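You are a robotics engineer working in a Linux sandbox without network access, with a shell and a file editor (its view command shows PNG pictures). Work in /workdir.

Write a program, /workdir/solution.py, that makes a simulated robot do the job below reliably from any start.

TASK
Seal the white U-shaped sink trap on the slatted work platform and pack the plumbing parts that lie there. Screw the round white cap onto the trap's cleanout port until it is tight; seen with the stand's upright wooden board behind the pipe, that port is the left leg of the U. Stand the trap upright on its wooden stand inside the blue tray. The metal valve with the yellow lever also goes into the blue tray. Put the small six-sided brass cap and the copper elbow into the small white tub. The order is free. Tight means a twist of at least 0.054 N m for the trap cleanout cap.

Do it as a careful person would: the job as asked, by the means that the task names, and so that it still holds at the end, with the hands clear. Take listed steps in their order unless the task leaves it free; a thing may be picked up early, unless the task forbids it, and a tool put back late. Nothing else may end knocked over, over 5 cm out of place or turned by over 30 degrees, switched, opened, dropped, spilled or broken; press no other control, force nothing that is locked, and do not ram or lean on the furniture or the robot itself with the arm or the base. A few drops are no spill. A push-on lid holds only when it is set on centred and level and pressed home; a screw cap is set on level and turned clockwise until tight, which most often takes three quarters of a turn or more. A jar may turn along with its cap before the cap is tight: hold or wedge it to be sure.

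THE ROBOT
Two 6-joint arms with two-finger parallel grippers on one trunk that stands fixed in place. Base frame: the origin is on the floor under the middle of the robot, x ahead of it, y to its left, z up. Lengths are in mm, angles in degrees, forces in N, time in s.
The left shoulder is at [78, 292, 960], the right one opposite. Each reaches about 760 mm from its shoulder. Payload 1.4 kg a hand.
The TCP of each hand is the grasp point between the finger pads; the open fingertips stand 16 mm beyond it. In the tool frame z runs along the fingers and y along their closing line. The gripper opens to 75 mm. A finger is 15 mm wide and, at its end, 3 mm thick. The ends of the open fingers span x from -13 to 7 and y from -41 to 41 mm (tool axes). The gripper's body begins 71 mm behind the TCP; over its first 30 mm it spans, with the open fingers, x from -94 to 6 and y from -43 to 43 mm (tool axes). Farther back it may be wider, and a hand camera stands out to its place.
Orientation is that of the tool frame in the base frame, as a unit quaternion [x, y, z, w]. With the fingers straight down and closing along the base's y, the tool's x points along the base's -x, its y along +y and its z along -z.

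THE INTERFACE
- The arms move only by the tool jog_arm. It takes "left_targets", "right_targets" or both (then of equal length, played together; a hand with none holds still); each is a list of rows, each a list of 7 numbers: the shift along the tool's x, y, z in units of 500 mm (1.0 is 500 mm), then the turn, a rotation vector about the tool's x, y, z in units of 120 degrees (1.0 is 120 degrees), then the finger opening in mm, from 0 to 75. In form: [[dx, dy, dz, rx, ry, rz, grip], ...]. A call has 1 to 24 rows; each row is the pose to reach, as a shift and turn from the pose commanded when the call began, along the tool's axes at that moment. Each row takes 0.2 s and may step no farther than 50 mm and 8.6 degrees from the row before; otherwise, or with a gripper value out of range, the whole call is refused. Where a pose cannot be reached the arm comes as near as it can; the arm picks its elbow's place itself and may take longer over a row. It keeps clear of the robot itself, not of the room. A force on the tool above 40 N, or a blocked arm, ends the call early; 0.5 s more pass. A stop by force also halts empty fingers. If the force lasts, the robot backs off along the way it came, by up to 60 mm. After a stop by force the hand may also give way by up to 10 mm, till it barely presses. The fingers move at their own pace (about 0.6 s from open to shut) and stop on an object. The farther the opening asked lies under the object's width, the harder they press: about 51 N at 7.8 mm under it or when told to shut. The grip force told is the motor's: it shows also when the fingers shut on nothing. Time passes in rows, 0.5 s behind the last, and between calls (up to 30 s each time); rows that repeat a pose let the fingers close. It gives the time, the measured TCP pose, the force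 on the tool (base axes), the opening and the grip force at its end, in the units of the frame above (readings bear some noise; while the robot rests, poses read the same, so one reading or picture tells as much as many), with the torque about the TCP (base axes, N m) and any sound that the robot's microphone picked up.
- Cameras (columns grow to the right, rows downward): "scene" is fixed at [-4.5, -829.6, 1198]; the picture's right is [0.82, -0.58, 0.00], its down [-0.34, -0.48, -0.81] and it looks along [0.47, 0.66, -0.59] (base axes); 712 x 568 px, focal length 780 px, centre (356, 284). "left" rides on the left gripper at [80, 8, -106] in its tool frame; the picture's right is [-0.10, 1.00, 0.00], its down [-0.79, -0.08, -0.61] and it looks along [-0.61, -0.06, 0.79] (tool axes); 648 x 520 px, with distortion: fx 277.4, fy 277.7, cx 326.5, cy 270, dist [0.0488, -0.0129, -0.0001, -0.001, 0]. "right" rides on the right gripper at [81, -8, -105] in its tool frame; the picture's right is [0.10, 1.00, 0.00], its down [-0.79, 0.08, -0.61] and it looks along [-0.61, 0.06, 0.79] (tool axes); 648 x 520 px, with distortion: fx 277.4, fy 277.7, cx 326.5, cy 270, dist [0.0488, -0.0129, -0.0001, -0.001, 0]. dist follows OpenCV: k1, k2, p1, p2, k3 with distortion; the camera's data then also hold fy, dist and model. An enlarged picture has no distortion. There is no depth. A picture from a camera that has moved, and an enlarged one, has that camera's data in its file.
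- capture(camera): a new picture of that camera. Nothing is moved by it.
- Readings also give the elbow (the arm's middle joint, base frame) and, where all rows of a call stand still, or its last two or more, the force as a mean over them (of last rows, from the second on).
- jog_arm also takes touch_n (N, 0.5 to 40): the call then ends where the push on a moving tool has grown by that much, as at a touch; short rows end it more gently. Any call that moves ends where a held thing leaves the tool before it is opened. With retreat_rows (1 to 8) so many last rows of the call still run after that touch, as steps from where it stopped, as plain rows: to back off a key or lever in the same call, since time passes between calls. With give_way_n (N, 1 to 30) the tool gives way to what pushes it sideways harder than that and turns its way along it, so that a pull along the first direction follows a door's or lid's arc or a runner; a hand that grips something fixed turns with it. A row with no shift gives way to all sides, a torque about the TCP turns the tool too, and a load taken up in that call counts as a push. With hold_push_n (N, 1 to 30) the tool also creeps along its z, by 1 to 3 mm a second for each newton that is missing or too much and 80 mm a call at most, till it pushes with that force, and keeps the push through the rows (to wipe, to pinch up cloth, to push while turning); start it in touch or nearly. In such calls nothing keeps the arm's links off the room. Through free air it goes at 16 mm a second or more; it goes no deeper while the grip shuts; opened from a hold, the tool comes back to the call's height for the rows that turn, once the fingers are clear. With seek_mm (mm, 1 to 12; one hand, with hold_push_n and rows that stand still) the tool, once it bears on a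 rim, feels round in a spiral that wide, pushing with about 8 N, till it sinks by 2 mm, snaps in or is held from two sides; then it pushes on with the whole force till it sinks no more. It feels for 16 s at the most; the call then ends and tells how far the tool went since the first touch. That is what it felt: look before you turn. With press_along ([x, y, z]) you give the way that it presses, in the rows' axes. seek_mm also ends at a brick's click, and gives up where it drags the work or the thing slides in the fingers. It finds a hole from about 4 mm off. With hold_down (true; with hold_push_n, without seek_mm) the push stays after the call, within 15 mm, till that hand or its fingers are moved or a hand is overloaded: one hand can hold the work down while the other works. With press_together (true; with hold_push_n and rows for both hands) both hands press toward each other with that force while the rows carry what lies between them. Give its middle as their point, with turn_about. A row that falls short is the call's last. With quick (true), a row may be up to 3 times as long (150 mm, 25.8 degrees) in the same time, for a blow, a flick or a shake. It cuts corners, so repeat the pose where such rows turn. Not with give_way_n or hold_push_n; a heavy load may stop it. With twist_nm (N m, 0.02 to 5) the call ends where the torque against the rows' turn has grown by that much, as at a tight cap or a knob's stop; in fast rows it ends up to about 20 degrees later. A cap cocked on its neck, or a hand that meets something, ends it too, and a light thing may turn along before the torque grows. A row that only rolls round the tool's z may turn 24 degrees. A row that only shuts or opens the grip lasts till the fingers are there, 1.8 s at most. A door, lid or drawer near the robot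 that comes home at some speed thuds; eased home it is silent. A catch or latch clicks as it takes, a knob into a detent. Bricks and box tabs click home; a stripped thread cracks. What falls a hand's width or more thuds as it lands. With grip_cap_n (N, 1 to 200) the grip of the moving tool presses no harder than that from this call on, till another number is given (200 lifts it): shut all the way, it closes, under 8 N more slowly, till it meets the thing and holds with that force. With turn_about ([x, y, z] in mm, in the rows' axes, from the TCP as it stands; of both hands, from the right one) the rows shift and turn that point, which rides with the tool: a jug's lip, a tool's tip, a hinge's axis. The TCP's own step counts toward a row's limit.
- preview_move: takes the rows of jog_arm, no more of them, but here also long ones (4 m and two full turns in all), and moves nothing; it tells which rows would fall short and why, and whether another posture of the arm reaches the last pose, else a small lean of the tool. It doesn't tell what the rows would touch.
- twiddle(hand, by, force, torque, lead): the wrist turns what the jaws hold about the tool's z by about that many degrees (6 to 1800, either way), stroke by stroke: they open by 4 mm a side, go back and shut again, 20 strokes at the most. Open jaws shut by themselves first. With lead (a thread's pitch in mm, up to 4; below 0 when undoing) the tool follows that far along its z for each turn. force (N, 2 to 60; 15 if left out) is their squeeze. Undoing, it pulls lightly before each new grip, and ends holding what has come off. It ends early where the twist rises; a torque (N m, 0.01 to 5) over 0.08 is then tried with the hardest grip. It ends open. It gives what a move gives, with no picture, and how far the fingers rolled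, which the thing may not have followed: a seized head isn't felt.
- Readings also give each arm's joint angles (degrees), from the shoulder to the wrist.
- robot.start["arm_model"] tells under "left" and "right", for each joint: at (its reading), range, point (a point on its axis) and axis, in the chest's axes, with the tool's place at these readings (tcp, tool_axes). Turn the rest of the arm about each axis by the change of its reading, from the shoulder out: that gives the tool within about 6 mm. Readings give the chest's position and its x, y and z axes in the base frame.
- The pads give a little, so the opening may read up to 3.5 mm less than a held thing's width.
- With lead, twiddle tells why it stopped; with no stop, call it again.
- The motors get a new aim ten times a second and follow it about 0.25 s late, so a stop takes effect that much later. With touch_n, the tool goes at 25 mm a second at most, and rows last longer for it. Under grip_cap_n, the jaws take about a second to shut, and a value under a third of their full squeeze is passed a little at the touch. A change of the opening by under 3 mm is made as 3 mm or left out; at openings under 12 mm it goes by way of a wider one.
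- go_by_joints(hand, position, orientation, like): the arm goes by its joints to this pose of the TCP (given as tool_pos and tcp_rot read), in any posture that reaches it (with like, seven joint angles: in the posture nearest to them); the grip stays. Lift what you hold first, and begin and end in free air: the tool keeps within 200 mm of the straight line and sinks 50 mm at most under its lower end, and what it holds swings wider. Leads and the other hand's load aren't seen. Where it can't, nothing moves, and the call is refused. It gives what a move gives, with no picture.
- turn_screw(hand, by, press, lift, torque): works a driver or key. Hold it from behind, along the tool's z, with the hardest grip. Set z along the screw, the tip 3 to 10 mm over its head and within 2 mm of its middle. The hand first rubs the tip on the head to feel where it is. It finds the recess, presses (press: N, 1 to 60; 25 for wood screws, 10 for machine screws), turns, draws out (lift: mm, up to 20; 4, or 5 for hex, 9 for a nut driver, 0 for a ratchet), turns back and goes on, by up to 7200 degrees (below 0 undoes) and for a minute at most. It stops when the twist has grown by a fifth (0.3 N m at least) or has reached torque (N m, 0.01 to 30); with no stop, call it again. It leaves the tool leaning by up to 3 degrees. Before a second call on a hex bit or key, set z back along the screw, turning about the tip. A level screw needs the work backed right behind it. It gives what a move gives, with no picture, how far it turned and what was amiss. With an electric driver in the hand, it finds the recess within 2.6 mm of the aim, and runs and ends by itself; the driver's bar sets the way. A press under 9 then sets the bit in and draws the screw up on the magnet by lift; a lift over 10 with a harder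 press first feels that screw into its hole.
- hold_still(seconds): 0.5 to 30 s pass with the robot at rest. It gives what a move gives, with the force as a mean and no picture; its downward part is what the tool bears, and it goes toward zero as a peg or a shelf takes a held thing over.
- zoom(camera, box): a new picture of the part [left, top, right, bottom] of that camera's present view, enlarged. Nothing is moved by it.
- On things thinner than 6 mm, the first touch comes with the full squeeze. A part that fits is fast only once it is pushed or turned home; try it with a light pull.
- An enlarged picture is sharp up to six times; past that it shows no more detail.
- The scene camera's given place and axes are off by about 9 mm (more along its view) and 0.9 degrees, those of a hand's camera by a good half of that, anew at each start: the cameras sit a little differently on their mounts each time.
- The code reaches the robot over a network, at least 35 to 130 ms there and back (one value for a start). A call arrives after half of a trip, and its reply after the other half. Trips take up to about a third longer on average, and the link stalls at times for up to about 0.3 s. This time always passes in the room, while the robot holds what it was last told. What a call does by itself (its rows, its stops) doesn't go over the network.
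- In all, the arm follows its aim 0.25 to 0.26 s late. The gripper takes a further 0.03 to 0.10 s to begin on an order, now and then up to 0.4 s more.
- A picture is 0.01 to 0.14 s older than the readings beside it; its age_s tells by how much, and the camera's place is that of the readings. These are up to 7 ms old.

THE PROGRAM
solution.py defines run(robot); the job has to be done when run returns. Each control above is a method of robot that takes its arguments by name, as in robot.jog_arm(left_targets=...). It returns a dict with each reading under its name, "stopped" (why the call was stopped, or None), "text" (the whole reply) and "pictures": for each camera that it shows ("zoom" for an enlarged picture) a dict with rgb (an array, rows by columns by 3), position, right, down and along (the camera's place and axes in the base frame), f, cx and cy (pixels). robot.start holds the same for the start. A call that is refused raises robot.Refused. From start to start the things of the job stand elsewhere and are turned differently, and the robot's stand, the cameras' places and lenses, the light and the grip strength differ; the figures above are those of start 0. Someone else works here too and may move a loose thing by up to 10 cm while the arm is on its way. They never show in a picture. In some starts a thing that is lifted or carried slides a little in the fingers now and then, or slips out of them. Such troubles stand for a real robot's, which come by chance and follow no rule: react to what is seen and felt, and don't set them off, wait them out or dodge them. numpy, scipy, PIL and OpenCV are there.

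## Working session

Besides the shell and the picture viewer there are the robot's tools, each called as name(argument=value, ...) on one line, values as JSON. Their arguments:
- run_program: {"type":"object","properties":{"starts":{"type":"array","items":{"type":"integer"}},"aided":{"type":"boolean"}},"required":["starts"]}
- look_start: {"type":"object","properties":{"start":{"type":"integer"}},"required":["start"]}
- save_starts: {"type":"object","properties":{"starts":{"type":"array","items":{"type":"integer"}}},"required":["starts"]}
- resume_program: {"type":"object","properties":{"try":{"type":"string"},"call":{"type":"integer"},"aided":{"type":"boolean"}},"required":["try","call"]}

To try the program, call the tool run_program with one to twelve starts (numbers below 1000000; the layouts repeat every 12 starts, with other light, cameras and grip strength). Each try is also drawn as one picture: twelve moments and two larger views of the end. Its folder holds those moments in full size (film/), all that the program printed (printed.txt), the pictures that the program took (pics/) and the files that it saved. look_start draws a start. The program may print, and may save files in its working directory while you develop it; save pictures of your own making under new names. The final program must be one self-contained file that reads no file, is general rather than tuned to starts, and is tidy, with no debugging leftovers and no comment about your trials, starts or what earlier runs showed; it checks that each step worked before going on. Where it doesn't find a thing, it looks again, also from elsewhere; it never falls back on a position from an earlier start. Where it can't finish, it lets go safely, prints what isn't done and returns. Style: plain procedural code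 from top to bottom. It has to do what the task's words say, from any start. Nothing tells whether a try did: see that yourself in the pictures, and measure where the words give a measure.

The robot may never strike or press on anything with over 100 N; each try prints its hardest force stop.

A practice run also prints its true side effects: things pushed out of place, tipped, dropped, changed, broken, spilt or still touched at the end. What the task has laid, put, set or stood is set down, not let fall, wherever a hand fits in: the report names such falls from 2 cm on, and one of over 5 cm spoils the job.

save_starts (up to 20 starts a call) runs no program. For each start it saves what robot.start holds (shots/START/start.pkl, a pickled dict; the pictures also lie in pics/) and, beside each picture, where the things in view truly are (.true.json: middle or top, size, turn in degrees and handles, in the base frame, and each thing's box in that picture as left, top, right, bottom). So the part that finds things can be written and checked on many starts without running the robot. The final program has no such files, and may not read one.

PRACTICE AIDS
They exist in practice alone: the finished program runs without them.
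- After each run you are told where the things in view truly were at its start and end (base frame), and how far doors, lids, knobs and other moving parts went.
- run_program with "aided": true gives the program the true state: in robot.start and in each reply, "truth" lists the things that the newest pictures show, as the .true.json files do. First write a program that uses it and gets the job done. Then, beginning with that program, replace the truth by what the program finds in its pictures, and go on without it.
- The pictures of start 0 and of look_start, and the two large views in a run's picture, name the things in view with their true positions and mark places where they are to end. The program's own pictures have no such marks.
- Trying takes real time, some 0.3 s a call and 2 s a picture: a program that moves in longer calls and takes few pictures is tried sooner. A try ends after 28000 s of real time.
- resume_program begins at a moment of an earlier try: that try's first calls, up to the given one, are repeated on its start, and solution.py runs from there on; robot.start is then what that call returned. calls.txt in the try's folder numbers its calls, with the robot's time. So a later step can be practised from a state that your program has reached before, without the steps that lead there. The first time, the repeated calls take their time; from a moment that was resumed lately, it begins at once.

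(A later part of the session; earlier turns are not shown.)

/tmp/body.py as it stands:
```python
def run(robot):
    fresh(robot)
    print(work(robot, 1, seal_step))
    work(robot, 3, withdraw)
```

```bash
cd /workdir && cat /tmp/a1 | tail -30; wc -l src/*.py; cat mk.sh; ls runs | tail -5
```

```text
  321 src/a_geometry.py
  349 src/b_vision.py
  127 src/c_arm.py
  260 src/d_plan.py
  165 src/e_look.py
  448 src/f_task.py
 1670 total
#!/bin/sh
cd /workdir; if [ "$1" = final ]; then cat src/[a-z]_*.py > solution.py; else cat src/[a-z]_*.py dev/hook.py > solution.py; fi; python -c "import solution" && wc -l solution.py
037_start101
038_start101
039_start101
040_start101
041_start109
```

```bash
cd /workdir && cat src/f_task.py
```

```text
# ---------------------------------------------------------------- handling

WEIGHTS = {"trap": 3.5, "valve": 2.5}
HIGH = 200  # height of the TCP at which the empty hand clears everything


def within_limits(joints):
    return np.clip(joints, JOINT_LOW, JOINT_HIGH)


def rest_joints(hand):
    return np.array([30 * SIDE[hand], 10, 130, 40, 0, 0.0])


def park(robot, hand):
    if abs(ARMS[hand]["joints"] - rest_joints(hand)).max() > 5:
        cross(robot, hand, true_pose(rest_joints(hand), ARMS[hand]["calibration"]))


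def moving_points(hand):
    """Points on the hand and under what it holds, in the tool's axes."""
    arm = ARMS[hand]
    points = hand_points(round(arm["opening"]))
    if arm["held"]:
        points = np.vstack([points, apply(arm["hold"], footprint(arm["held"]) - [0, 0, FLOOR + 2])])
    return points


def cross(robot, hand, pose):
    """Rise, cross over and come down to a pose; a load goes no higher than the things on the way demand."""
    arm, now = ARMS[hand], tool_pose(hand)
    obstacles, points = obstacle_map(THINGS, arm["held"]), moving_points(hand)
    lowest = min(now[2, 3], pose[2, 3]) if arm["held"] or norm(between(now, pose)[:3]) < 80 else HIGH
    for level in np.arange(lowest, 340, 15):
        up, down = (within_limits(joints_for(hand, straight(end, shift(0, 0, max(level - end[2, 3], 0)) @ end)))
                    for end in (now, pose))
        way = np.linspace(up[-1], down[-1], 40)
        poses = shift(0, 0, -12) @ true_pose(way, arm["calibration"])
        if np.isfinite(way).all() and clearance(obstacles, poses, points).min() > 15:
            for path in (up, way, np.vstack([down[::-1], within_limits(joints_for(hand, pose))])):
                if abs(path[-1] - arm["joints"]).max() > 2:
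                    follow(robot, hand, path)
            return
    raise Trouble(f"the {hand} arm finds no free way")


def travel(robot, hand, pose):
    for other in SIDE.keys() - {hand}:
        park(robot, other)
    cross(robot, hand, pose)


def viewpoint(hand, point):
    """A pose from which the hand's camera looks down on a point."""
    base = ARMS[hand]["calibration"][:2]
    x, y = point - base
    return (shift(*base, HIGH) @ turn("z", np.degrees(np.arctan2(y, x)))
            @ pointing((np.clip(np.hypot(x, y) - 60, 230, 420), 0, 0), 0))


def outlooks(robot, hand, name):
    """Poses from which a hand may look at a thing, each after its merit; a load stays level and over the platform."""
    arm, now, obstacles = ARMS[hand], tool_pose(hand), obstacle_map(THINGS, ARMS[hand]["held"])
    around = np.arange(-250, 251, 50)
    places = spots(THINGS[name][0, 3] + around, THINGS[name][1, 3] + around, [0], range(0, 360, 30))
    stances = pointing((0, 0, HIGH), 0, [-15, 0, 20])
    if arm["held"]:
        places = places[(abs(places[:, :2, 3]) < np.subtract(PLATFORM_HALF, 40)).all(1)]
        stances = shift(-now[0, 3], -now[1, 3], [15, 60]) @ now
    poses = (places[:, None] @ stances).reshape(-1, 4, 4)
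    poses = poses[slack(joints_for(hand, poses)) > 4]
    poses = poses[clearance(obstacles, shift(0, 0, -12) @ poses, moving_points(hand)) > 15]
    view, cameras = make_view(robot.start["pictures"][hand]), poses @ arm["mount"]
    mask_hand(hand, view)
    in_view = sample(cv2.blur(view["clear"], (31, 31), borderType=cv2.BORDER_CONSTANT),
                     project(view, inv(cameras) @ THINGS[name], SHAPES[name]["points"][::5])).mean(1)
    lines = np.repeat([shift(0, 0, 15) @ THINGS[name]], len(poses), 0)
    lines[:, :, 2] = (cameras - lines)[:, :, 3]
    gaps = clearance(obstacle_map(THINGS, name), lines, np.outer(np.linspace(0, 0.7, 60), [0, 0, 1]))
    effort = abs(joints_for(hand, poses) - arm["joints"]).max(1) - abs(arm["joints"] - rest_joints(hand)).max()
    effort += 4 * strain(hand, poses)
    merits = in_view + np.minimum(gaps, 20) / 40 - norm(lines[:, :, 2], axis=1) / 1000 - effort / 900
    return [(merit, hand, pose, camera[:3, 3]) for merit, pose, camera in zip(merits, poses, cameras)]


def look_at(robot, name):
    """Whether a thing shows near its last place from one of three sides; a laden hand does the looking itself."""
    hands = [hand for hand, arm in ARMS.items() if arm["held"]] or SIDE
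    options, rough = [option for hand in hands for option in outlooks(robot, hand, name)], None
    for _ in range(3):
        if options:
            _, hand, pose, eye = max(options, key=lambda option: option[0])
            travel(robot, hand, pose)
            seen, view = observe(robot, hand, name)
            if name in seen:
                return True
            if name != "trap" and is_packed(name) and rough is None:
                rough = glimpse(view, name)
            options = [option for option in options if norm(option[3] - eye) > 110]
    if rough is not None:
        note(name, rough)
        CHECKED.add(name)
    return rough is not None


def first_look(robot, hand):
    """Find the platform with an arm's camera."""
    set_grip(robot, hand, 75)
    for x, y, tilt in ((410, 250, 8), (380, 300, 0), (430, 330, 12), (350, 220, 5)):
        jump(robot, hand, unchain(inv(arm_base(hand)) @ pointing((x, y * SIDE[hand], 860), 0, tilt)))
        if look(robot, hand)["aligned"]:
            return
    raise Trouble(f"the {hand} camera does not find the platform")


def search(robot, name):
    """Look over the whole platform till a thing is found; till then its last place stays an obstacle."""
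    for x, y in zip(*grid((0, 110, -110), (0, 200, -200, 380, -380))):
        hand = min(SIDE, key=lambda hand: norm([x, y] - ARMS[hand]["calibration"][:2]))
        travel(robot, hand, viewpoint(hand, np.array([x, y])))
        last = THINGS.pop(name, None)
        if name in observe(robot, hand)[0]:
            return
        if last is not None:
            THINGS[name] = last
    raise Trouble(f"the {name} is not found")


def check(robot, *names):
    """Make sure of the places of things that have not been seen since they were last handled."""
    for name in names:
        if name not in CHECKED and not (name in THINGS and look_at(robot, name)):
            search(robot, name)


def single_grasp(pose, width):
    return dict(poses=pose[None], widths=np.array([width]))


def take(robot, step):
    """Come down on a thing, looking again on the way, and shut the fingers on it."""
    name, hand, grasp, width = (step[key] for key in ("name", "hand", "grasp", "width"))
    arm, shape = ARMS[hand], SHAPES[name]

    def cost():
        obstacles = obstacle_map(THINGS, name)
        return grasp_costs(hand, obstacles, THINGS[name][None], single_grasp(grasp, width), OPEN_TO_TAKE).item()

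    set_grip(robot, hand, width + OPEN_TO_TAKE)
    bearable = max(cost() + 60, 120)
    for _ in range(3):
        expected = THINGS[name] @ grasp
        travel(robot, hand, shift(0, 0, 55) @ expected)
        if name not in observe(robot, hand, name)[0]:
            raise Trouble(f"the {name} is not where it was")
        if cost() >= bearable or SHAPES[name] is not shape:
            raise Trouble(f"the {name} has to be taken another way")
        if norm(between(expected, THINGS[name] @ grasp)) < 15:
            break
    move(robot, hand, shift(0, 0, 35) @ THINGS[name] @ grasp, 15)
    move(robot, hand, THINGS[name] @ grasp, 8)
    miss = between(THINGS[name] @ grasp, tool_pose(hand))
    if norm(miss[:3]) > 7:
        raise Trouble(f"the hand does not get down to the {name}")
    UPSET.add(name)
    set_grip(robot, hand, 0)
    if not -5 < arm["opening"] - width < 4:
        raise Trouble(f"the fingers have not got hold of the {name}")
    arm.update(held=name, hold=inv(step["held_as"] @ shift(miss[0], 0, miss[2])), load=WEIGHTS.get(name, 0))


def let_go(robot, hand):
    """Open the fingers a little and lift the hand off what it held."""
    arm = ARMS[hand]
    if arm["load"]:
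        arm["load"] = 0
        follow(robot, hand, [arm["joints"]])
    set_grip(robot, hand, arm["opening"] + OPEN_TO_LEAVE + 1)
    CHECKED.difference_update([arm["held"], HOMES.get(arm["held"])])
    arm["held"] = None
    now = tool_pose(hand)
    follow(robot, hand, within_limits(joints_for(hand, straight(now, shift(0, 0, 70) @ now))), 15)


def bring_over(robot, step):
    """Carry the held thing over the best place of its goal, checked in a picture from there; returns the place."""
    name, hand, goal, arm = step["name"], step["hand"], step["goal"], ARMS[step["hand"]]
    anchor, looked, confirmed = goal["anchor"], False, False
    above = shift(0, 0, 70 if anchor in HOMES.values() else 25)
    for _ in range(6):
        places = THINGS.get(anchor, np.eye(4)) @ goal["places"]
        grasp = single_grasp(inv(arm["hold"]), step["width"])
        costs = leaving_costs(hand, name, goal, obstacle_map(THINGS, name), grasp)[:, 0]
        misses = norm(between(tool_pose(hand) @ arm["hold"], above @ places), axis=1)
        best = (costs + np.minimum(misses, 30)).argmin()
        if np.isinf(costs[best]):
            raise Trouble(f"there is no room to put the {name} down as planned")
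        if confirmed and misses[best] < 20:
            return places[best]
        travel(robot, hand, above @ places[best] @ inv(arm["hold"]))
        confirmed = anchor in observe(robot, hand, anchor)[0] + [None] or looked
        looked = not confirmed and look_at(robot, anchor)
        if not confirmed and not looked:
            raise Trouble(f"the {anchor} is not where it was")
    raise Trouble(f"the place for the {name} keeps changing")


def set_down(robot, step):
    """Carry the held thing to its goal and leave it there; where it stops high, that is accepted on a later try."""
    name, hand, goal, arm = step["name"], step["hand"], step["goal"], ARMS[step["hand"]]
    for highest in (0, 0, 0) if name == "trap" and goal["anchor"] else (0, 22, 35):
        place = bring_over(robot, step)
        target = place @ inv(arm["hold"])
        above = shift(0, 0, tool_pose(hand)[2, 3] - target[2, 3]) @ target
        move(robot, hand, shift(0, 0, -8) @ above, 8)
        for height in (14, -1) if goal["anchor"] else (-1,):
            move(robot, hand, shift(0, 0, height) @ target, 8, free=False)
        if (tool_pose(hand) @ arm["hold"])[2, 3] < max(place[2, 3] + 12, highest):
            note(name, tool_pose(hand) @ arm["hold"])
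            UPSET.discard(name)
            let_go(robot, hand)
            return
        move(robot, hand, above, 10, free=False)
        if goal["anchor"] is None:
            goal["costs"][norm(goal["places"][:, :2, 3] - place[:2, 3], axis=1) < 80] += 200
    raise Trouble(f"the {name} does not go down into its place")


def carry_out(robot, step):
    if np.isinf(step["cost"]):
        raise Trouble(f"no arm can take the {step['name']} to its place")
    GRASPS[step["name"]]["costs"][step["choice"]] += 20  # should this fail, other grasps get their turn
    take(robot, step)
    now = tool_pose(step["hand"])
    move(robot, step["hand"], shift(0, 0, 20) @ now, 8, free=False)
    if step["goal"]["anchor"] == "trap":
        seat_cap(robot, step)
        turn_cap(robot, step["hand"])
    else:
        set_down(robot, step)


# ---------------------------------------------------------------- the cleanout cap

THREAD_TOP, THREAD_TURN = 6, 540  # the thread takes the cap this far over the rim and draws it down in this turn
PRESS = 7                         # keeps the trap from turning along till the twist is well over what is asked


def cap_height():
    return PORT_Z + THREAD_TOP * max(1 - SCREWING["turned"] / THREAD_TURN, 0)


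def cap_on_trap(hand):
    return inv(THINGS["trap"]) @ tool_pose(hand) @ ARMS[hand]["hold"]


def note_cap(hand):
    """Record that the cap in this hand sits on the trap; with no hand, that the port is open."""
    cap = hand and shift(PORT_X, 0, cap_height()) @ turn("z", yaw_of(cap_on_trap(hand)))
    SCREWING["cap"], SHAPES["trap"], GRASPS["trap"] = cap, trap_shape(cap), trap_grasps(cap)
    THINGS.pop("white cap", None)
    if hand is None:
        SCREWING.update(turned=0, tight=False)


def cap_offset(robot, hand):
    """Where the held cap's underside is from the port's mouth in a new picture, in the trap's axes."""
    seen, view = observe(robot, hand)
    if "trap" not in seen:
        raise Trouble("the trap is not seen under the cap")
    tool, arm = tool_pose(hand), ARMS[hand]
    pose, score, _ = fit_thing(dict(view, clear=view["unladen"]), "white cap", tool @ arm["hold"],
                               [2, 0.5, 0.3, 0.2, 0.2, 0.5], (4, 3, 2, 1), tool)
    if score > 0.6:
        arm["hold"] = inv(tool) @ pose
    return cap_on_trap(hand)[:3, 3] - [PORT_X, 0, PORT_Z]


def seat_cap(robot, step):
    """Lower the cap on to the port, steering by the pictures, till the thread holds it up over the rim."""
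    hand, arm, drift = step["hand"], ARMS[step["hand"]], np.zeros(3)
    for _ in range(6):
        place = bring_over(robot, step)
        place = upright(inv(THINGS["trap"]) @ place, PORT_Z)
        for height in (26, 19, 14, 10, -4):
            move(robot, hand, THINGS["trap"] @ shift(*([0, 0, height] - drift)) @ place @ inv(arm["hold"]), 3,
                 free=False)
            offset = cap_offset(robot, hand)
            if 0 < height < 26:
                drift += offset * [0.5, 0.5, 0]
        if offset[2] > THREAD_TOP - 2 and norm(offset[:2]) < 3:
            note_cap(hand)
            return
        move(robot, hand, shift(0, 0, 30) @ tool_pose(hand), 5, free=False)
    raise Trouble("the cap does not catch the thread")


def stroke_room(hand, pose, margin):
    """How many degrees the arm can turn the cap on from this tool pose, keeping a margin to its limits."""
    able = slack(joints_for(hand, about_port(np.arange(0, 226, 5)) @ pose)) > margin
    return 5 * (np.cumprod(able).sum() - 1)


def turn_cap(robot, hand):
    """Press on the held cap and turn it as far as the arm goes, or till the trap turns along with it."""
    arm = ARMS[hand]
    yaw = yaw_of(tool_pose(hand) @ arm["hold"])

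    def tool_on_port():
        return shift(*port_axis(), cap_height()) @ turn("z", yaw) @ inv(arm["hold"])

    room = stroke_room(hand, about_port(10) @ tool_on_port(), 1) + 10
    arm["load"] = -PRESS
    while room >= 20 and not SCREWING["tight"]:
        angle = min(room, 60 if 10 < SCREWING["turned"] < THREAD_TURN - 90 else 20)
        trap, cap = THINGS["trap"], cap_on_trap(hand)
        path = about_port(np.linspace(0, angle, int(angle / 4) + 1)) @ tool_on_port()
        follow(robot, hand, within_limits(joints_for(hand, path)))
        yaw, room = yaw - angle, room - angle
        astray = norm(cap_offset(robot, hand)[:2]) > 7 and SCREWING["turned"] < 100
        gained, along = yaw_of(inv(cap_on_trap(hand)) @ cap), yaw_of(inv(THINGS["trap"]) @ trap)
        SCREWING["turned"] += gained
        SCREWING["tight"] = along > max(10, 2.5 * gained) and SCREWING["turned"] > THREAD_TURN / 2
        if astray or SCREWING["turned"] > 2 * THREAD_TURN:
            note_cap(None)
            raise Trouble("the cap turns without taking the thread")
    note_cap(hand)
    let_go(robot, hand)


def regrip_cap(robot):
    """Take the cap on the trap by the flats that allow the longest stroke, and turn it on."""
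    grasps = [grasp for grasp in GRASPS["trap"]["poses"] if grasp[2, 2] < -0.999]
    hand, grasp = max(((hand, grasp) for hand in SIDE for grasp in grasps),
                      key=lambda choice: stroke_room(choice[0], THINGS["trap"] @ choice[1], 3))
    take(robot, dict(name="trap", hand=hand, grasp=grasp, held_as=grasp, width=50))
    ARMS[hand].update(held="white cap", hold=ARMS[hand]["hold"] @ SCREWING["cap"])
    turn_cap(robot, hand)


# ---------------------------------------------------------------- the job

def seal_step(robot):
    """One step toward a tight cap: move the trap within reach, put the cap on, or turn it further."""
    check(robot, "trap")
    if SCREWING["tight"]:
        return True
    awkward = screwing_cost(THINGS["trap"][None])[0]
    if awkward > RELAY_COST:
        step = plan_step("trap", working_places())
        if step["cost"] + RELAY_COST < awkward:
            return carry_out(robot, step)
    if SCREWING["cap"] is None:
        check(robot, "white cap")
        carry_out(robot, plan_step("white cap", port_places()))
    else:
        regrip_cap(robot)


def pack_step(robot, names, partners):
    """One step toward packing whichever of these things is best packed first."""
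    check(robot, *names, HOMES[names[0]])
    partners = [name for name in partners if name in THINGS and not is_packed(name)]
    steps = [plan_step(name, home_places(name, *[other for other in partners if other != name]))
             for name in names if not is_packed(name)]
    if not steps:
        return True
    carry_out(robot, min(steps, key=lambda step: step["cost"]))


def recover(robot):
    """Free both hands: a cap on its thread stays there, anything else that is held is set down on the platform."""
    for hand, arm in ARMS.items():
        name = arm["held"]
        if name:
            set_grip(robot, hand, 0)
        if name == "white cap" and SCREWING["cap"] is not None:
            note_cap(hand)
            let_go(robot, hand)
        elif name and arm["opening"] > EMPTY:
            arm["load"] = WEIGHTS.get(name, 0)
            move(robot, hand, shift(0, 0, 25) @ tool_pose(hand), 8, free=False)
            set_down(robot, dict(name=name, hand=hand, width=round(arm["opening"]), goal=platform_places(name)))
        elif name:
            THINGS[name] = upright(tool_pose(hand) @ arm["hold"], 0)
            arm.update(held=None, load=0)
        if arm["grip"] == 0:
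            let_go(robot, hand)
    return True


def attempt(robot, step, *arguments):
    try:
        return step(robot, *arguments)
    except (Trouble, ValueError, robot.Refused) as trouble:
        print("Trouble:", trouble)
        CHECKED.clear()


def work(robot, tries, step, *arguments):
    """Repeat a step till it finds its job done; returns whether it did."""
    return any(attempt(robot, recover) and attempt(robot, step, *arguments) for _ in range(tries))


def survey(robot):
    """Calibrate both arms and find all things."""
    for hand in ("right", "left"):
        if not ARMS[hand]["aligned"]:
            first_look(robot, hand)
            for y in (330, 80):
                cross(robot, hand, viewpoint(hand, np.array([0, y * SIDE[hand]])) @ shift(0, 0, -50))
                observe(robot, hand)
            park(robot, hand)
    check(robot, *TYPICAL_SCORE)
    return True


def withdraw(robot):
    """Clear the hands; what could not be put anywhere else is lowered where it hangs."""
    for hand, arm in ARMS.items():
        if arm["held"]:
            now = tool_pose(hand)
            lowered = shift(0, 0, -(now @ arm["hold"])[2, 3]) @ now
            attempt(robot, follow, hand, within_limits(joints_for(hand, straight(now, lowered))), 8)
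            let_go(robot, hand)
        park(robot, hand)
    return True


def run(robot):
    set_up(robot.start)
    note_cap(None)
    work(robot, 2, survey)
    small = "elbow", "brass cap"
    jobs = {"small parts into the tub": (10, pack_step, small, small),
            "valve into the tray": (7, pack_step, ["valve"], ["trap"]),
            "cap tight on the trap": (16, seal_step),
            "trap into the tray": (7, pack_step, ["trap"], ["valve"])}
    undone = list(jobs)
    for _ in range(2):
        if all(arm["aligned"] for arm in ARMS.values()):
            undone = [job for job, steps in jobs.items() if not work(robot, *steps)]
            CHECKED.clear()
    if not work(robot, 3, withdraw):
        attempt(robot, withdraw)
    print("Not done: " + "; ".join(undone) if undone else "All done.")
```

```bash
cd /workdir && ps aux | grep -E "python" | head; ls -la /tmp/a1 /tmp/a2 2>&1; cat dev/p2.py; cat dev/fresh.py; cat dev/hook.py
```

```text
agent    10149  0.0  0.0   4320  2636 ?        S    21:11   0:00 grep -E python
-rw-r--r-- 1 agent agent 101 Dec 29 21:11 /tmp/a1
-rw-r--r-- 1 agent agent 510 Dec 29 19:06 /tmp/a2
# offline planner on random layouts: p2.py first last [v]
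exec(open('/workdir/dev/load.py').read())
LAY=[truth(s) for s in range(12)]
REACH={'valve':635,'tray':580,'tub':570,'trap':560,'elbow':560,'brass cap':560,'white cap':500}
def layout(seed):
    rng=np.random.default_rng(seed); pc=np.array([rng.choice([453,503,553]),rng.choice([-1,-51,-101])]); th={}
    for n in ('tray','trap','tub','valve','white cap','elbow','brass cap'):
        for _ in range(999):
            tr,q=LAY[rng.integers(12)]
            if n not in tr: continue
            p=tr[n][:2,3]+q[:2]+rng.uniform(-50,50,2); P=shift(*(p-pc),0)@turn('z',rng.uniform(-180,180)); f=apply(P,footprint(n))
            if abs(f[:,0]).max()>166 or abs(f[:,1]).max()>495 or norm([p[0]-78,abs(p[1])-292])>REACH[n] or p[0]<300: continue
            if not th or clearance(obstacle_map(th),P[None],footprint(n))[0]>(25 if n!='tray' else 0): th[n]=P; break
        else: return layout(seed+100000)
    return th,pc
def tilt_of(G): return round(np.degrees(np.arccos(np.clip(-G[2,2],-1,1))))
OUT=[]
def check(*a): pass
def carry_out(robot,step):
    n,h,goal=step['name'],step['hand'],step['goal']
    if np.isinf(step['cost']): OUT.append(f'{n} IMPOSSIBLE'); raise Trouble()
    c=leaving_costs(h,n,goal,obstacle_map(THINGS,n),single_grasp(step["held_as"],step["width"]))[:,0]; pl=goal['places'][c.argmin()]
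    OUT.append(f"{n[:5]}:{h[0]}{step['cost']:.0f}t{tilt_of(step['grasp'])}"+('>' if goal['anchor'] is None else f"f{pl[2,3]-3:.0f}" if goal['anchor']!='trap' and pl[2,3]>3 else ''))
    THINGS[n]=THINGS.get(goal['anchor'],np.eye(4))@pl
    if goal['anchor']=='trap':
        OUT.append(f"screw{screwing_cost(THINGS['trap'][None])[0]:.0f}")
        del THINGS[n]; cap=shift(PORT_X,0,PORT_Z)@turn('z',10); SHAPES['trap']=trap_shape(cap); GRASPS['trap']=trap_grasps(cap); SCREWING.update(cap=cap,tight=True)
    elif pl[2,3]>3: THINGS[n]=upright(THINGS[n],3)
def prepare(seed):
    set_up(S0); note_cap(None); th,pc=layout(seed) if seed>=12 else (LAY[seed][0],LAY[seed][1][:2]); THINGS.update(th)
    for h in SIDE: ARMS[h]['calibration'][:3]=arm_base(h)[:3,3]-[pc[0],pc[1],500]
    return th,pc
S0=start(0)
if __name__=='__main__':
  for seed in (range(int(sys.argv[1]),int(sys.argv[2])) if sys.argv[1]!='l' else map(int,sys.argv[2:])):
    th,pc=prepare(seed); OUT.clear(); t0=time.time(); small='elbow','brass cap'; bad=False
    for k,job in enumerate(2*((pack_step,small,small),(pack_step,['valve'],['trap']),(seal_step,),(pack_step,['trap'],['valve']))):
        if k==4: bad=False
        try:
            if not any(job[0](None,*job[1:]) for _ in range(6)): OUT.append('LOOP'); bad=True
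        except Trouble: bad=True
    print(seed,'BAD' if bad else '',*OUT,f'{time.time()-t0:.0f}s',flush=True)
    if bad: print('    ',{n:(*(P[:2,3]+pc).round().astype(int).tolist(),round(yaw_of(P))) for n,P in th.items()},pc)
# fresh.py body.py -> solution.py for resume_program that begins with a new survey (for tries without the hook)
import sys,glob
src=''.join(open(f).read() for f in sorted(glob.glob('/workdir/src/[a-z]_*.py')))
src+='''

def fresh(robot):
    z = robot.hold_still(seconds=0.5); r = robot.capture(camera="left"); q = robot.capture(camera="right")
    robot.start = dict(z, pictures=dict(left=r["pictures"]["left"], right=q["pictures"]["right"]))
    REC[0].log[0] = ('start', {}, robot.start)
    set_up(robot.start); note_cap(None); work(robot, 2, survey)
'''+open(sys.argv[1]).read()+open('/workdir/dev/hook.py').read().replace("if name == 'capture':","if name == 'capture':")
open('/workdir/solution.py','w').write(src)


# ---- dev hook
import pickle, time, traceback, builtins, copy
np.set_printoptions(precision=1, suppress=True, linewidth=200)
TN = {'tray': 'parts tray', 'tub': 'small white tub', 'trap': 'sink trap', 'valve': 'ball valve', 'elbow': 'copper elbow', 'white cap': 'trap cleanout cap', 'brass cap': 'brass test cap'}
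LIMIT = 1000; NOTES = []; REC = [None]
def say(*a): NOTES.append(f"[{len(REC[0].log) - 1} {REC[0].t:.0f}s] " + ' '.join(map(str, a)))
def print(*a): say('PRINT', *a); builtins.print(f'[{len(REC[0].log) - 1}]', *a)
class Rec:
    def __init__(s, robot):
        s.r = robot; s.start = robot.start; s.Refused = robot.Refused; s.log = [('start', {}, robot.start)]; s.truth = robot.start.get('truth'); s.t = 0; s.states = {}
    def __getattr__(s, name):
        def call(**kw):
            if s.t > LIMIT: raise TimeoutError('dev limit')
            if name == 'capture': s.states[len(s.log)] = copy.deepcopy((ARMS, THINGS, SCREWING, CHECKED))
            try: r = getattr(s.r, name)(**kw)
            except s.r.Refused as e:
                s.log.append((name, kw, str(e))); say('REFUSED', e); raise
            q = dict(r); s.t = r.get('time_s') or s.t
            if r.get('pictures'): q['pictures'] = {k: dict(p, rgb=cv2.imencode('.png', p['rgb'])[1]) for k, p in r['pictures'].items()}
            s.log.append((name, kw, q)); s.truth = r.get('truth') or s.truth
            ex = {k: v for k, v in r.items() if not (k.startswith(('left_', 'right_', 'chest')) or k in ('text', 'pictures', 'truth', 'time_s')) and v and 'allow' not in k}
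            if ex: say('EXTRA', ex)
            return r
        return call
def short(T): return f"({T[0,3]:.0f},{T[1,3]:.0f},{T[2,3]:.0f};{yaw_of(T):.0f})"
QS = {}
def wrap(fn, before=None, after=None):
    f = globals()[fn]
    def g(*a, **k):
        if before: before(*a, **k)
        r = f(*a, **k)
        if after: after(r, *a, **k)
        return r
    globals()[fn] = g
def _obs(r, robot, hand, sought=None):
    say('look', hand[0], short(tool_pose(hand)), '' if r[1]['aligned'] else 'NOT-ALIGNED', sought or '', '|', *[f"{n[:5]}{'' if n in r[0] else '?'}={q:.2f}{short(p) if n == sought or m > 12 else ''}" for n, (p, q, m) in QS.items() if q > 0.3]); QS.clear()
wrap('locate', after=lambda r, view, name, *a: QS.update({name: (*r, norm((r[0] - THINGS[name])[:2, 3]) if name in THINGS and r[0] is not None else 99)}))
wrap('observe', lambda *a: QS.clear(), _obs)
wrap('take', lambda robot, s: say('TAKE', s['name'], s['hand'], 'w', s['width'], 'tilt', round(np.degrees(np.arccos(min(1, -s['grasp'][2, 2])))), 'cost', round(s.get('cost', 0)), '->', s.get('goal', {}).get('anchor')),
     lambda r, robot, s: say('held', ARMS[s['hand']]['opening'], (inv(s['grasp']) @ inv(ARMS[s['hand']]['hold']))[:3, 3]))
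wrap('bring_over', after=lambda r, robot, s: say('place', short(r), short(inv(THINGS.get(s['goal']['anchor'], np.eye(4))) @ r)))
wrap('let_go', lambda robot, h: say('LET GO', ARMS[h]['held'], short(tool_pose(h) @ ARMS[h]['hold']) if ARMS[h]['held'] else '', ARMS[h]['opening']))
wrap('cap_offset', after=lambda r, robot, h: say('   offset', r, 'turned', round(SCREWING['turned']), 'trap', short(THINGS['trap']), 'hold', ARMS[h]['hold'][:3, 3]))
wrap('glimpse', after=lambda r, view, n: say('glimpse', n, r is not None and short(r)))
_fs = follow_slide
def follow_slide(hand, view):
    h = ARMS[hand]['hold']; _fs(hand, view)
    if h is not ARMS[hand]['hold']: say('SLID', ARMS[hand]['held'], (ARMS[hand]['hold'] - h)[:3, 3], between(h, ARMS[hand]['hold'])[3:])
_run = run
def run(robot):
    rec = REC[0] = Rec(robot); NOTES.clear(); t0 = time.time()
    try: _run(rec)
    except TimeoutError: print('DEV LIMIT')
    except Exception: print(traceback.format_exc())
    builtins.print('turned', round(SCREWING['turned']), 'tight', SCREWING['tight'], 'real', round(time.time() - t0), 'cpu', round(time.process_time()))
    pickle.dump(rec.log, open('log.pkl', 'wb')); pickle.dump(rec.states, open('states.pkl', 'wb')); open('notes.txt', 'w').write('\n'.join(NOTES) + '\n')
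```

```bash
cd /workdir && cat src/c_arm.py src/e_look.py
```

```text
# ---------------------------------------------------------------- moving the arms

FRICTION_LAG = np.array([0.2, 0.8, 0.3, 0.3, 0.35, 0.3])  # how far each joint trails
STIFFNESS = np.array([80, 80, 80, 10, 10, 10])            # of the joints, in N m per radian
EMPTY = 15                                                # fingers that shut farther than this hold nothing
PLATFORM_GUESS = np.array([500, 0, 500])                  # in the base frame, where the search begins


def arm_base(hand):
    return shift(60, 300 * SIDE[hand], 960)


def read_arms(reply):
    for hand, side in SIDE.items():
        angles = reply[hand + "_joint angles"]
        joints = np.array([-side * angles[0], angles[1], angles[3], angles[4],
                           side * (angles[5] - 90), -side * angles[6]])
        pose = chain(joints)
        pose[:3, 3] = reply[hand + "_tool_pos"] - arm_base(hand)[:3, 3]
        finer = unchain(pose)
        ARMS[hand].update(joints=finer if abs(finer - joints).max() < 0.3 else joints, opening=reply[hand + "_opening"])


def set_up(start):
    THINGS.clear()
    CHECKED.clear()
    UPSET.clear()
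    for name, postures in POSTURES.items():
        SHAPES[name], GRASPS[name] = postures[0]
    for hand in SIDE:
        calibration = CALIBRATION_GUESS.copy()
        calibration[:3] = arm_base(hand)[:3, 3] - PLATFORM_GUESS
        ARMS[hand] = dict(calibration=calibration, doubt=np.diag(CALIBRATION_SPREAD ** 2), aligned=False, grip=75,
                          command=None, heading=np.ones(6), load=0, held=None, woods=[])
    read_arms(start)
    for hand, arm in ARMS.items():
        picture = start["pictures"][hand]
        camera = shift(*picture["position"])
        axes = np.array([picture["right"], picture["down"], picture["along"]], float).T
        camera[:3, :3] = Rotation.from_matrix(axes).as_matrix()
        arm["mount"] = inv(arm_base(hand) @ chain(arm["joints"])) @ camera


def jump(robot, hand, joints):
    """Go by the robot's own joint motion, which also makes the commanded pose known."""
    pose = arm_base(hand) @ chain(joints)
    read_arms(robot.go_by_joints(hand=hand, position=pose[:3, 3].tolist(),
                                 orientation=Rotation.from_matrix(pose[:3, :3]).as_quat().tolist()))
    ARMS[hand]["command"] = joints


def row_lengths(joints, pace, spin):
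    steps = between(chain(joints[:-1]), chain(joints[1:]))
    return np.maximum(norm(steps[:, :3], axis=1) / pace, norm(steps[:, 3:], axis=1) / spin)


def send(robot, hand, commands):
    """Play joint commands as rows of jog_arm; returns why they ended early, if they did."""
    arm = ARMS[hand]
    if arm["command"] is None:
        jump(robot, hand, arm["joints"])
    corners = np.vstack([arm["command"], commands])
    commands = np.vstack([np.linspace(a, b, int(length) + 2)[1:]
                          for a, b, length in zip(corners, corners[1:], row_lengths(corners, 45, 8))])
    for first in range(0, len(commands), 24):
        part = commands[first:first + 24]
        rows = between(chain(arm["command"]), chain(part)) / np.repeat([500, 120], 3)
        reply = robot.jog_arm(**{hand + "_targets": np.c_[rows, [arm["grip"]] * len(rows)].tolist()})
        read_arms(reply)
        arm["command"] = part[-1]
        if reply["stopped"] or abs(arm["joints"] - part[-1]).max() > 6:
            arm["command"] = None
            return reply["stopped"] or "it stays far from its command"


def sag(joints):
    """Degrees by which the joints give way to each newton that hangs on the TCP."""
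    levers = np.degrees(chain(joints + 0.01 * np.eye(6))[:, 2, 3] - chain(joints)[2, 3]) / 10
    return np.degrees(levers / STIFFNESS)


def follow(robot, hand, path, pace=30):
    """Move through joint readings, leading each joint by what friction and load make it trail."""
    arm = ARMS[hand]
    corners = np.vstack([arm["joints"], path])
    fine = np.vstack([corners[0]] + [np.linspace(a, b, 5)[1:] for a, b in zip(corners, corners[1:])])
    unfolding = abs(np.diff(fine[:, 2])) * ramp(fine[1:, 2], 55, 35)  # done fast, it swings a stretched arm
    travelled = np.r_[0, np.cumsum(np.maximum(row_lengths(fine, pace, 6), 12 * unfolding / pace) + 1e-6)]
    share = np.linspace(0, 1, int(1.4 * travelled[-1]) + 4)[1:]
    share = np.sin(np.pi / 2 * share) ** 1.5
    commands, anchor = [], arm["joints"]
    for joints in np.stack([np.interp(share * travelled[-1], travelled, angles) for angles in fine.T], -1):
        moving = abs(joints - anchor) > 0.04
        arm["heading"] = np.where(moving, np.sign(joints - anchor), arm["heading"])
        anchor = np.where(moving, joints, anchor)
        commands.append(joints + arm["heading"] * FRICTION_LAG + arm["load"] * sag(joints))
    stop = send(robot, hand, commands)
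    if arm["held"] and arm["opening"] < EMPTY:
        raise Trouble(f"the {arm['held']} has slipped out")
    if stop:
        raise Trouble(f"the {hand} arm is held up ({stop})")


def straight(start, end):
    """Poses along the straight way from one pose to another."""
    step = between(start, end)
    count = int(max(norm(step[:3]) / 10, norm(step[3:]) / 4)) + 1
    return start @ motion(np.linspace(0, 1, count + 1)[1:, None] * step)


def move(robot, hand, pose, pace, free=True):
    """Move the TCP straight to a pose; where it is free of all touch, correct till it is there."""
    for _ in range(5 if free else 1):
        path = joints_for(hand, straight(tool_pose(hand), pose))
        if slack(path).min() < -1:
            raise Trouble(f"the {hand} arm cannot reach")
        follow(robot, hand, path, pace)
        miss = between(tool_pose(hand), pose)
        if norm(miss[:3]) + 1.5 * norm(miss[3:]) < 3:
            break


def set_grip(robot, hand, opening):
    arm = ARMS[hand]
    arm["grip"] = float(np.clip(opening, 0, 75))
    send(robot, hand, [arm["joints"] if arm["command"] is None else arm["command"]] * 3)


# ---------------------------------------------------------------- looking

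TYPICAL_SCORE = {"tray": 0.83, "trap": 0.85, "tub": 0.92, "white cap": 0.9, "valve": 0.55, "elbow": 0.52,
                 "brass cap": 0.8}
LOOKALIKES = {"tub": ["trap"], "white cap": ["trap", "tub"], "brass cap": ["valve"]}
LIKELY, SURE = 0.6, 0.85  # how good a match has to be in a thing's last place, and in a new one
PLATFORM_AREA = (-170, 170), (-540, 540)
LYING = [8, 8, 0.8, 0.6, 0.6, 8]  # how freely a thing's pose is fitted while it lies on the platform


def mask_hand(hand, view):
    """Mark the parts of a view that the gripper and its load hide."""
    arm = ARMS[hand]
    paint(view["clear"], view, inv(arm["mount"]), gripper_parts(arm["opening"]), 0, 3)
    view["unladen"] = view["clear"].copy()
    if arm["held"]:
        paint(view["clear"], view, inv(arm["mount"]) @ arm["hold"], corners_of(arm["held"]), 0, 3)


def follow_slide(hand, view):
    """Correct where the held thing sits, if the picture shows that it has slid in the fingers."""
    arm, tool = ARMS[hand], tool_pose(hand)
    expected = tool @ arm["hold"]
    fits = [fit_thing(dict(view, clear=view["unladen"]), arm["held"], shift(0, 0, -slide) @ expected,
                      [4, 0.5, 4, 0.5, 3, 0.5], (4, 3, 2, 1), tool) for slide in range(0, 25, 6)]
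    pose, score, _ = max(fits, key=lambda fit: fit[1])
    if score > LIKELY * TYPICAL_SCORE[arm["held"]] and norm(between(expected, pose)) > 6:
        arm["hold"] = inv(tool) @ pose


def look(robot, hand):
    """A new picture of a hand's camera, matched to the platform."""
    view = make_view(robot.capture(camera=hand)["pictures"][hand])
    if not ARMS[hand]["aligned"]:
        calibrate_mount(hand, view)
    mask_hand(hand, view)
    align(hand, view)
    add_colours(hand, view)
    add_edge_maps(view)
    if ARMS[hand]["held"]:
        follow_slide(hand, view)
    return view


def view_for(view, name):
    """The view without the parts in which other things hide this one or could be taken for it."""
    clear = view["clear"].copy()
    local = {other: inv(view["camera"]) @ pose for other, pose in THINGS.items()}
    for other in THINGS.keys() - {name}:
        alike, around = other in LOOKALIKES.get(name, []), other == HOMES.get(name) and is_packed(name)
        within = name == HOMES.get(other) and is_packed(other)
        if alike or around or within or name in local and norm(local[other][:3, 3]) < norm(local[name][:3, 3]):
            free = np.ones_like(clear)
            paint(free, view, local[other], corners_of(other), 0, 1)
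            if around:
                paint(free, view, local[other], corners_of(other)[1:], 1)
            clear *= free
    return dict(view, clear=clear)


def stays(name, pose):
    """Whether a pose is about the one in which the thing was last seen."""
    if name not in THINGS:
        return False
    repeat, step = SHAPES[name]["repeat"], inv(THINGS[name]) @ pose
    return norm(step[:2, 3]) < 15 and abs((yaw_of(step) + repeat / 2) % repeat - repeat / 2) < 35


def locate(view, name, thorough, hints=()):
    """Best pose of a thing in the picture and how sure it is (about 1); sought near its last place, if it has one."""
    view = view_for(view, name)

    def fit(pose, reaches=(4, 3, 2, 1.5)):
        pose, score, share = fit_thing(view, name, pose, LYING, reaches)
        return score / TYPICAL_SCORE[name] * ramp(share, 0.1, 0.45), share, pose

    fits, area = [], PLATFORM_AREA
    if name in THINGS:
        fits, area = [fit(THINGS[name])], THINGS[name][:2, 3:] + [-130, 130]
    if thorough or not fits or fits[0][0] < SURE and fits[0][1] > 0.45:
        fits += [fit(pose) for pose in [*hints, *candidates(view, name, 5, area)]]
        fits += [fit(upright(pose, pose[2, 3] if pose[2, 3] > 2 else 0), (7, 5, 3, 2, 1.5))
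                 for quality, _, pose in sorted(fits, key=lambda fit: -fit[0])[:2] if 0.25 < quality < 1]
    quality, _, pose = max(fits, key=lambda fit: fit[0] + 0.3 * min(fit[1], 0.8) + 0.15 * stays(name, fit[2]),
                           default=(0, 0, None))
    return pose, quality


def choose_posture(view, name):
    """Give a thing the shape and the grasps of the posture that the picture shows."""
    present, matches = (SHAPES[name], GRASPS[name]), []
    for posture in POSTURES[name]:
        SHAPES[name], GRASPS[name] = posture
        pose, quality = locate(view, name, True)
        matches.append((min(quality, 1.1) + 0.1 * (posture[0] is present[0]), posture, pose))
    quality, posture, pose = max(matches, key=lambda match: match[0])
    SHAPES[name], GRASPS[name] = posture if quality > SURE else present
    if SHAPES[name] is not present[0]:
        note(name, pose)


def glimpse(view, name):
    """A rough pose for a thing that lies askew in its container, if enough of its colour shows in there."""
    opening, camera = np.zeros_like(view["clear"]), view["camera"]
    paint(opening, view, inv(camera) @ THINGS[HOMES[name]], corners_of(HOMES[name])[1:], 1)
    rows, columns = np.nonzero(opening * view["clear"] * view["colours"][SHAPES[name]["colour"]] > 0.6)
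    if len(rows) * ((inv(camera) @ THINGS[name])[2, 3] / view["focal"][0]) ** 2 > 200:
        ray = camera[:3, :3] @ np.r_[(np.median([columns, rows], axis=1) - view["centre"]) / view["focal"], 1]
        return shift(*(camera[:3, 3] - ray * (camera[2, 3] - 20) / ray[2])) @ turn("z", yaw_of(THINGS[name]))


def note(name, pose):
    """Record a thing's pose; what lies in it goes with it."""
    if name in THINGS:
        repeat = SHAPES[name]["repeat"]
        pose = pose @ turn("z", -repeat * round(yaw_of(inv(THINGS[name]) @ pose) / repeat))
        for content in [content for content, home in HOMES.items() if home == name and is_packed(content)]:
            THINGS[content] = pose @ inv(THINGS[name]) @ THINGS[content]
    THINGS[name] = pose
    if name in HOMES or name == "white cap":
        THINGS[name] = upright(pose, FLOOR if is_packed(name) else 0)


def tie(hand, view, fits):
    """The slats tell nothing about y: there the arm is calibrated by the things that have stayed in place."""
    arm = ARMS[hand]
    offsets = [(pose - THINGS[name])[:2, 3] for name, (pose, quality) in fits.items()
               if name in THINGS and quality > 0.65]
    offsets = [y for x, y in offsets if abs(x) < 7 and abs(y) < 30]
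    if offsets and view["aligned"]:
        count = len(arm["calibration"])
        probes = arm["calibration"] + np.vstack([np.zeros(count), 1e-3 * np.eye(count)])
        ys = (true_pose(arm["joints"], probes) @ arm["mount"])[:, 1, 3]
        slopes = (ys[1:] - ys[0]) / 1e-3
        shares = arm["doubt"] @ slopes
        gain = shares / (slopes @ shares + 6 / len(offsets))
        arm["calibration"] = arm["calibration"] - gain * np.median(offsets)
        arm["doubt"] = arm["doubt"] - np.outer(gain, shares)
    correction = tool_pose(hand) @ arm["mount"] @ inv(view["camera"])
    view["camera"] = correction @ view["camera"]
    return {name: (correction @ pose, quality) for name, (pose, quality) in fits.items() if quality > 0}


def observe(robot, hand, sought=None):
    """Take a picture and note the things that it shows; returns their names and the view."""
    view, seen = look(robot, hand), []
    names = [name for name in TYPICAL_SCORE if ARMS[hand]["aligned"] and name != ARMS[hand]["held"]
             and (name != "white cap" or SCREWING["cap"] is None)]
    names = [name for name in names
             if name == sought or name not in THINGS or norm((THINGS[name] - view["camera"])[:3, 3]) < 520]
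    for name in sorted(UPSET.intersection(names, POSTURES)):
        choose_posture(view, name)
    fits = {name: locate(view, name, name == sought) for name in names}
    for name, (pose, quality) in tie(hand, view, fits).items():
        if quality > SURE and not stays(name, pose):
            CHECKED.discard(name)
            pose, quality = locate(view, name, True, [pose])  # anew, apart from the larger things just noted
        if quality > (LIKELY if stays(name, pose) else SURE):
            if stays(name, pose):
                CHECKED.add(name)
            note(name, pose)
            seen.append(name)
    return seen, view
```

```bash
cd /workdir && cat /tmp/a1; for d in runs/034_*; do echo $d; grep -E "offset" $d/notes.txt | grep "turned 0 " | awk '{ $1=""; $2=""; print }' | sed 's/turned.*//; s/offset//' | tr -s ' ' | tr '\n' ' '; echo; done; cat dev/calls.py; grep -n "def port_places" -A14 src/d_plan.py
```

```text
0  elbow:l222t34f16 brass:l101t40f8 valve:l137t27> valve:r66t40 white:r7t20 screw117 trap:r22t20 36s
runs/034_start72
 [-1. -1.7 24.4]   [-0.2 -4.4 16. ]   [-1.7 2.3 12.5]   [ 1.1 -1.8 7.5]   [ 0.4 2.3 -0.8]   [-1.3 -0.2 24.5]   [-0.4 -3.1 16.2]   [-0.2 -0.2 11.3]   [0.2 1.1 7.3]   [0. 1.2 4.9]   [0.5 0.4 5.1]  
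runs/034_start73
 [-0.5 3.1 26.4]   [-2.7 0.5 17. ]   [-0.2 -0.4 13.1]   [2.1 1. 9.1]   [2.8 0.9 8.7]   [1.4 1. 7.7]  
runs/034_start74
 [-0.2 0.8 25.2]   [ 1. -0.9 17.7]   [-1. -1.1 12. ]   [1.9 2.8 9.5]   [0.1 0.4 7.5]   [0.4 0.3 7.8]  
runs/034_start75
 [-1. -0.7 25.7]   [-0.5 -0.8 17.7]   [ 1.4 0.6 14.2]   [-1.6 -0.9 8.8]   [0.8 2.2 6.3]   [0.4 0.3 6.6]  
runs/034_start76
 [ 0.9 1.8 27.2]   [-0.8 -1.1 18.6]   [-1. -0.9 12.4]   [1.5 1.7 9.4]   [0. 0.7 7.5]   [0.7 0.4 7.2]  
runs/034_start77
 [ 3.4 1.8 22.5]   [-0.3 0.1 18.3]   [-0.3 0.5 13. ]   [1.2 1.5 8.6]   [ 1.7 -1.2 0.4]   [ 0.9 -1.3 25.2]   [-1.3 -0.7 18.5]   [ 0.9 -0.6 13.5]   [1.2 0.7 8.7]   [-0.4 -0.3 6.7]   [ 0.7 -0.6 7. ]  
runs/034_start78
 [ 1.3 -1.2 26.8]   [ 0.9 -0.1 18.9]   [-0.9 0.9 13.3]   [0.2 0.1 7.3]   [ 1.1 -0.3 7.2]   [ 0.4 -0.2 7.2]  
runs/034_start79
 [ 1.9 -2.8 24.1]   [ 0.7 -1.9 17.7]   [ 0.5 1.7 12.8]   [ 3.3 -3.6 7. ]   [-3.1 3.9 -0.8]   [-1.6 0.9 24.1]   [-1.6 -0. 15.9]   [-1.8 -0.8 10.6]   [-1.5 1.2 8.3]   [-0.4 2.3 4.3]   [0.7 1.9 4.3]  
runs/034_start80
 [ 0.3 1. 25.2]   [-0.3 0.4 17.5]   [-1.7 0.8 12.6]   [-0.6 -1. 9. ]   [2.4 0.4 6.5]   [ 2.5 -0. 6.4]  
runs/034_start81
 [-1.8 -0.3 25.5]   [-1.3 0. 18. ]   [ 0.5 -0.4 13. ]   [ 1.4 -0.2 9.6]   [0.8 0.3 6.9]   [ 0.5 -0.3 7. ]  
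runs/034_start82
 [ 0.6 0.2 25.5]   [ 0.6 -0.8 18.6]   [ 0.6 -0.1 12.9]   [-3.8 0.1 7.8]   [0.7 0.8 1.3]   [ 1.2 2.4 26.2]   [ 0. 1. 18.2]   [-0.1 -1.7 12.4]   [-1.2 -0.2 8.7]   [0.4 0. 7.5]   [ 0.2 -0.1 7.5]  
runs/034_start83
 [ 1.5 0.8 25.6]   [ 1.8 2. 19.1]   [-2.8 -1.6 13.2]   [-1.9 -1.9 8.5]   [-0.3 -0.9 0.2]   [ 3.1 1.3 24.2]   [ 1. -0.5 18.1]   [ 1.1 -0.2 13.3]   [1.5 0.9 8.6]   [1. 1.3 5.7]   [0.8 1.1 6.1]  
# calls.py run a b name...: readings and truth per call
exec(open('/workdir/dev/load.py').read())
run=sys.argv[1]; log=pickle.load(open(f'/workdir/runs/{run}/log.pkl','rb'))
for i in range(int(sys.argv[2]),int(sys.argv[3])+1):
    name,kw,r=log[i]
    if not isinstance(r,dict): print(i,name,r); continue
    s=''
    if name=='jog_arm':
        h=list(kw)[0].split('_')[0]; rows=np.array(kw[h+'_targets'])
        s=f"{h[0]} n={len(rows)} last={np.round(rows[-1,:6]*[500,500,500,120,120,120],1)} g={rows[-1,6]:.0f} pos={r[h+'_tool_pos']} open={r[h+'_opening']} F={r[h+'_ft_force']} {r['stopped'] or ''}"
    print(i,name[:4],s)
    for t in r.get('truth') or []:
        if t['name'] in [TN[n.replace('_',' ')] for n in sys.argv[4:]] and 'centre' in t: print('      ',t['name'][:12],t['centre'],t['yaw'],t.get('tilt',0))
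180:def port_places():
181-    places = spots([PORT_X], [0], [PORT_Z + 12], np.arange(0, 45, 7.5))
182-    return dict(anchor="trap", places=places, costs=np.zeros(len(places)))
183-
184-
185-def is_packed(name):
186-    if name not in THINGS or HOMES.get(name) not in THINGS:
187-        return False
188-    x, y, z = (inv(THINGS[HOMES[name]]) @ THINGS[name])[:3, 3]
189-    return (np.abs([x, y]) < SHAPES[HOMES[name]]["room"]).all() and z < 40
190-
191-
192-def home_places(name, partner=None):
193-    """Places for a thing in its container that leave room for a partner that is still to come."""
194-    home, room = THINGS[HOMES[name]], SHAPES[HOMES[name]]["room"]
```

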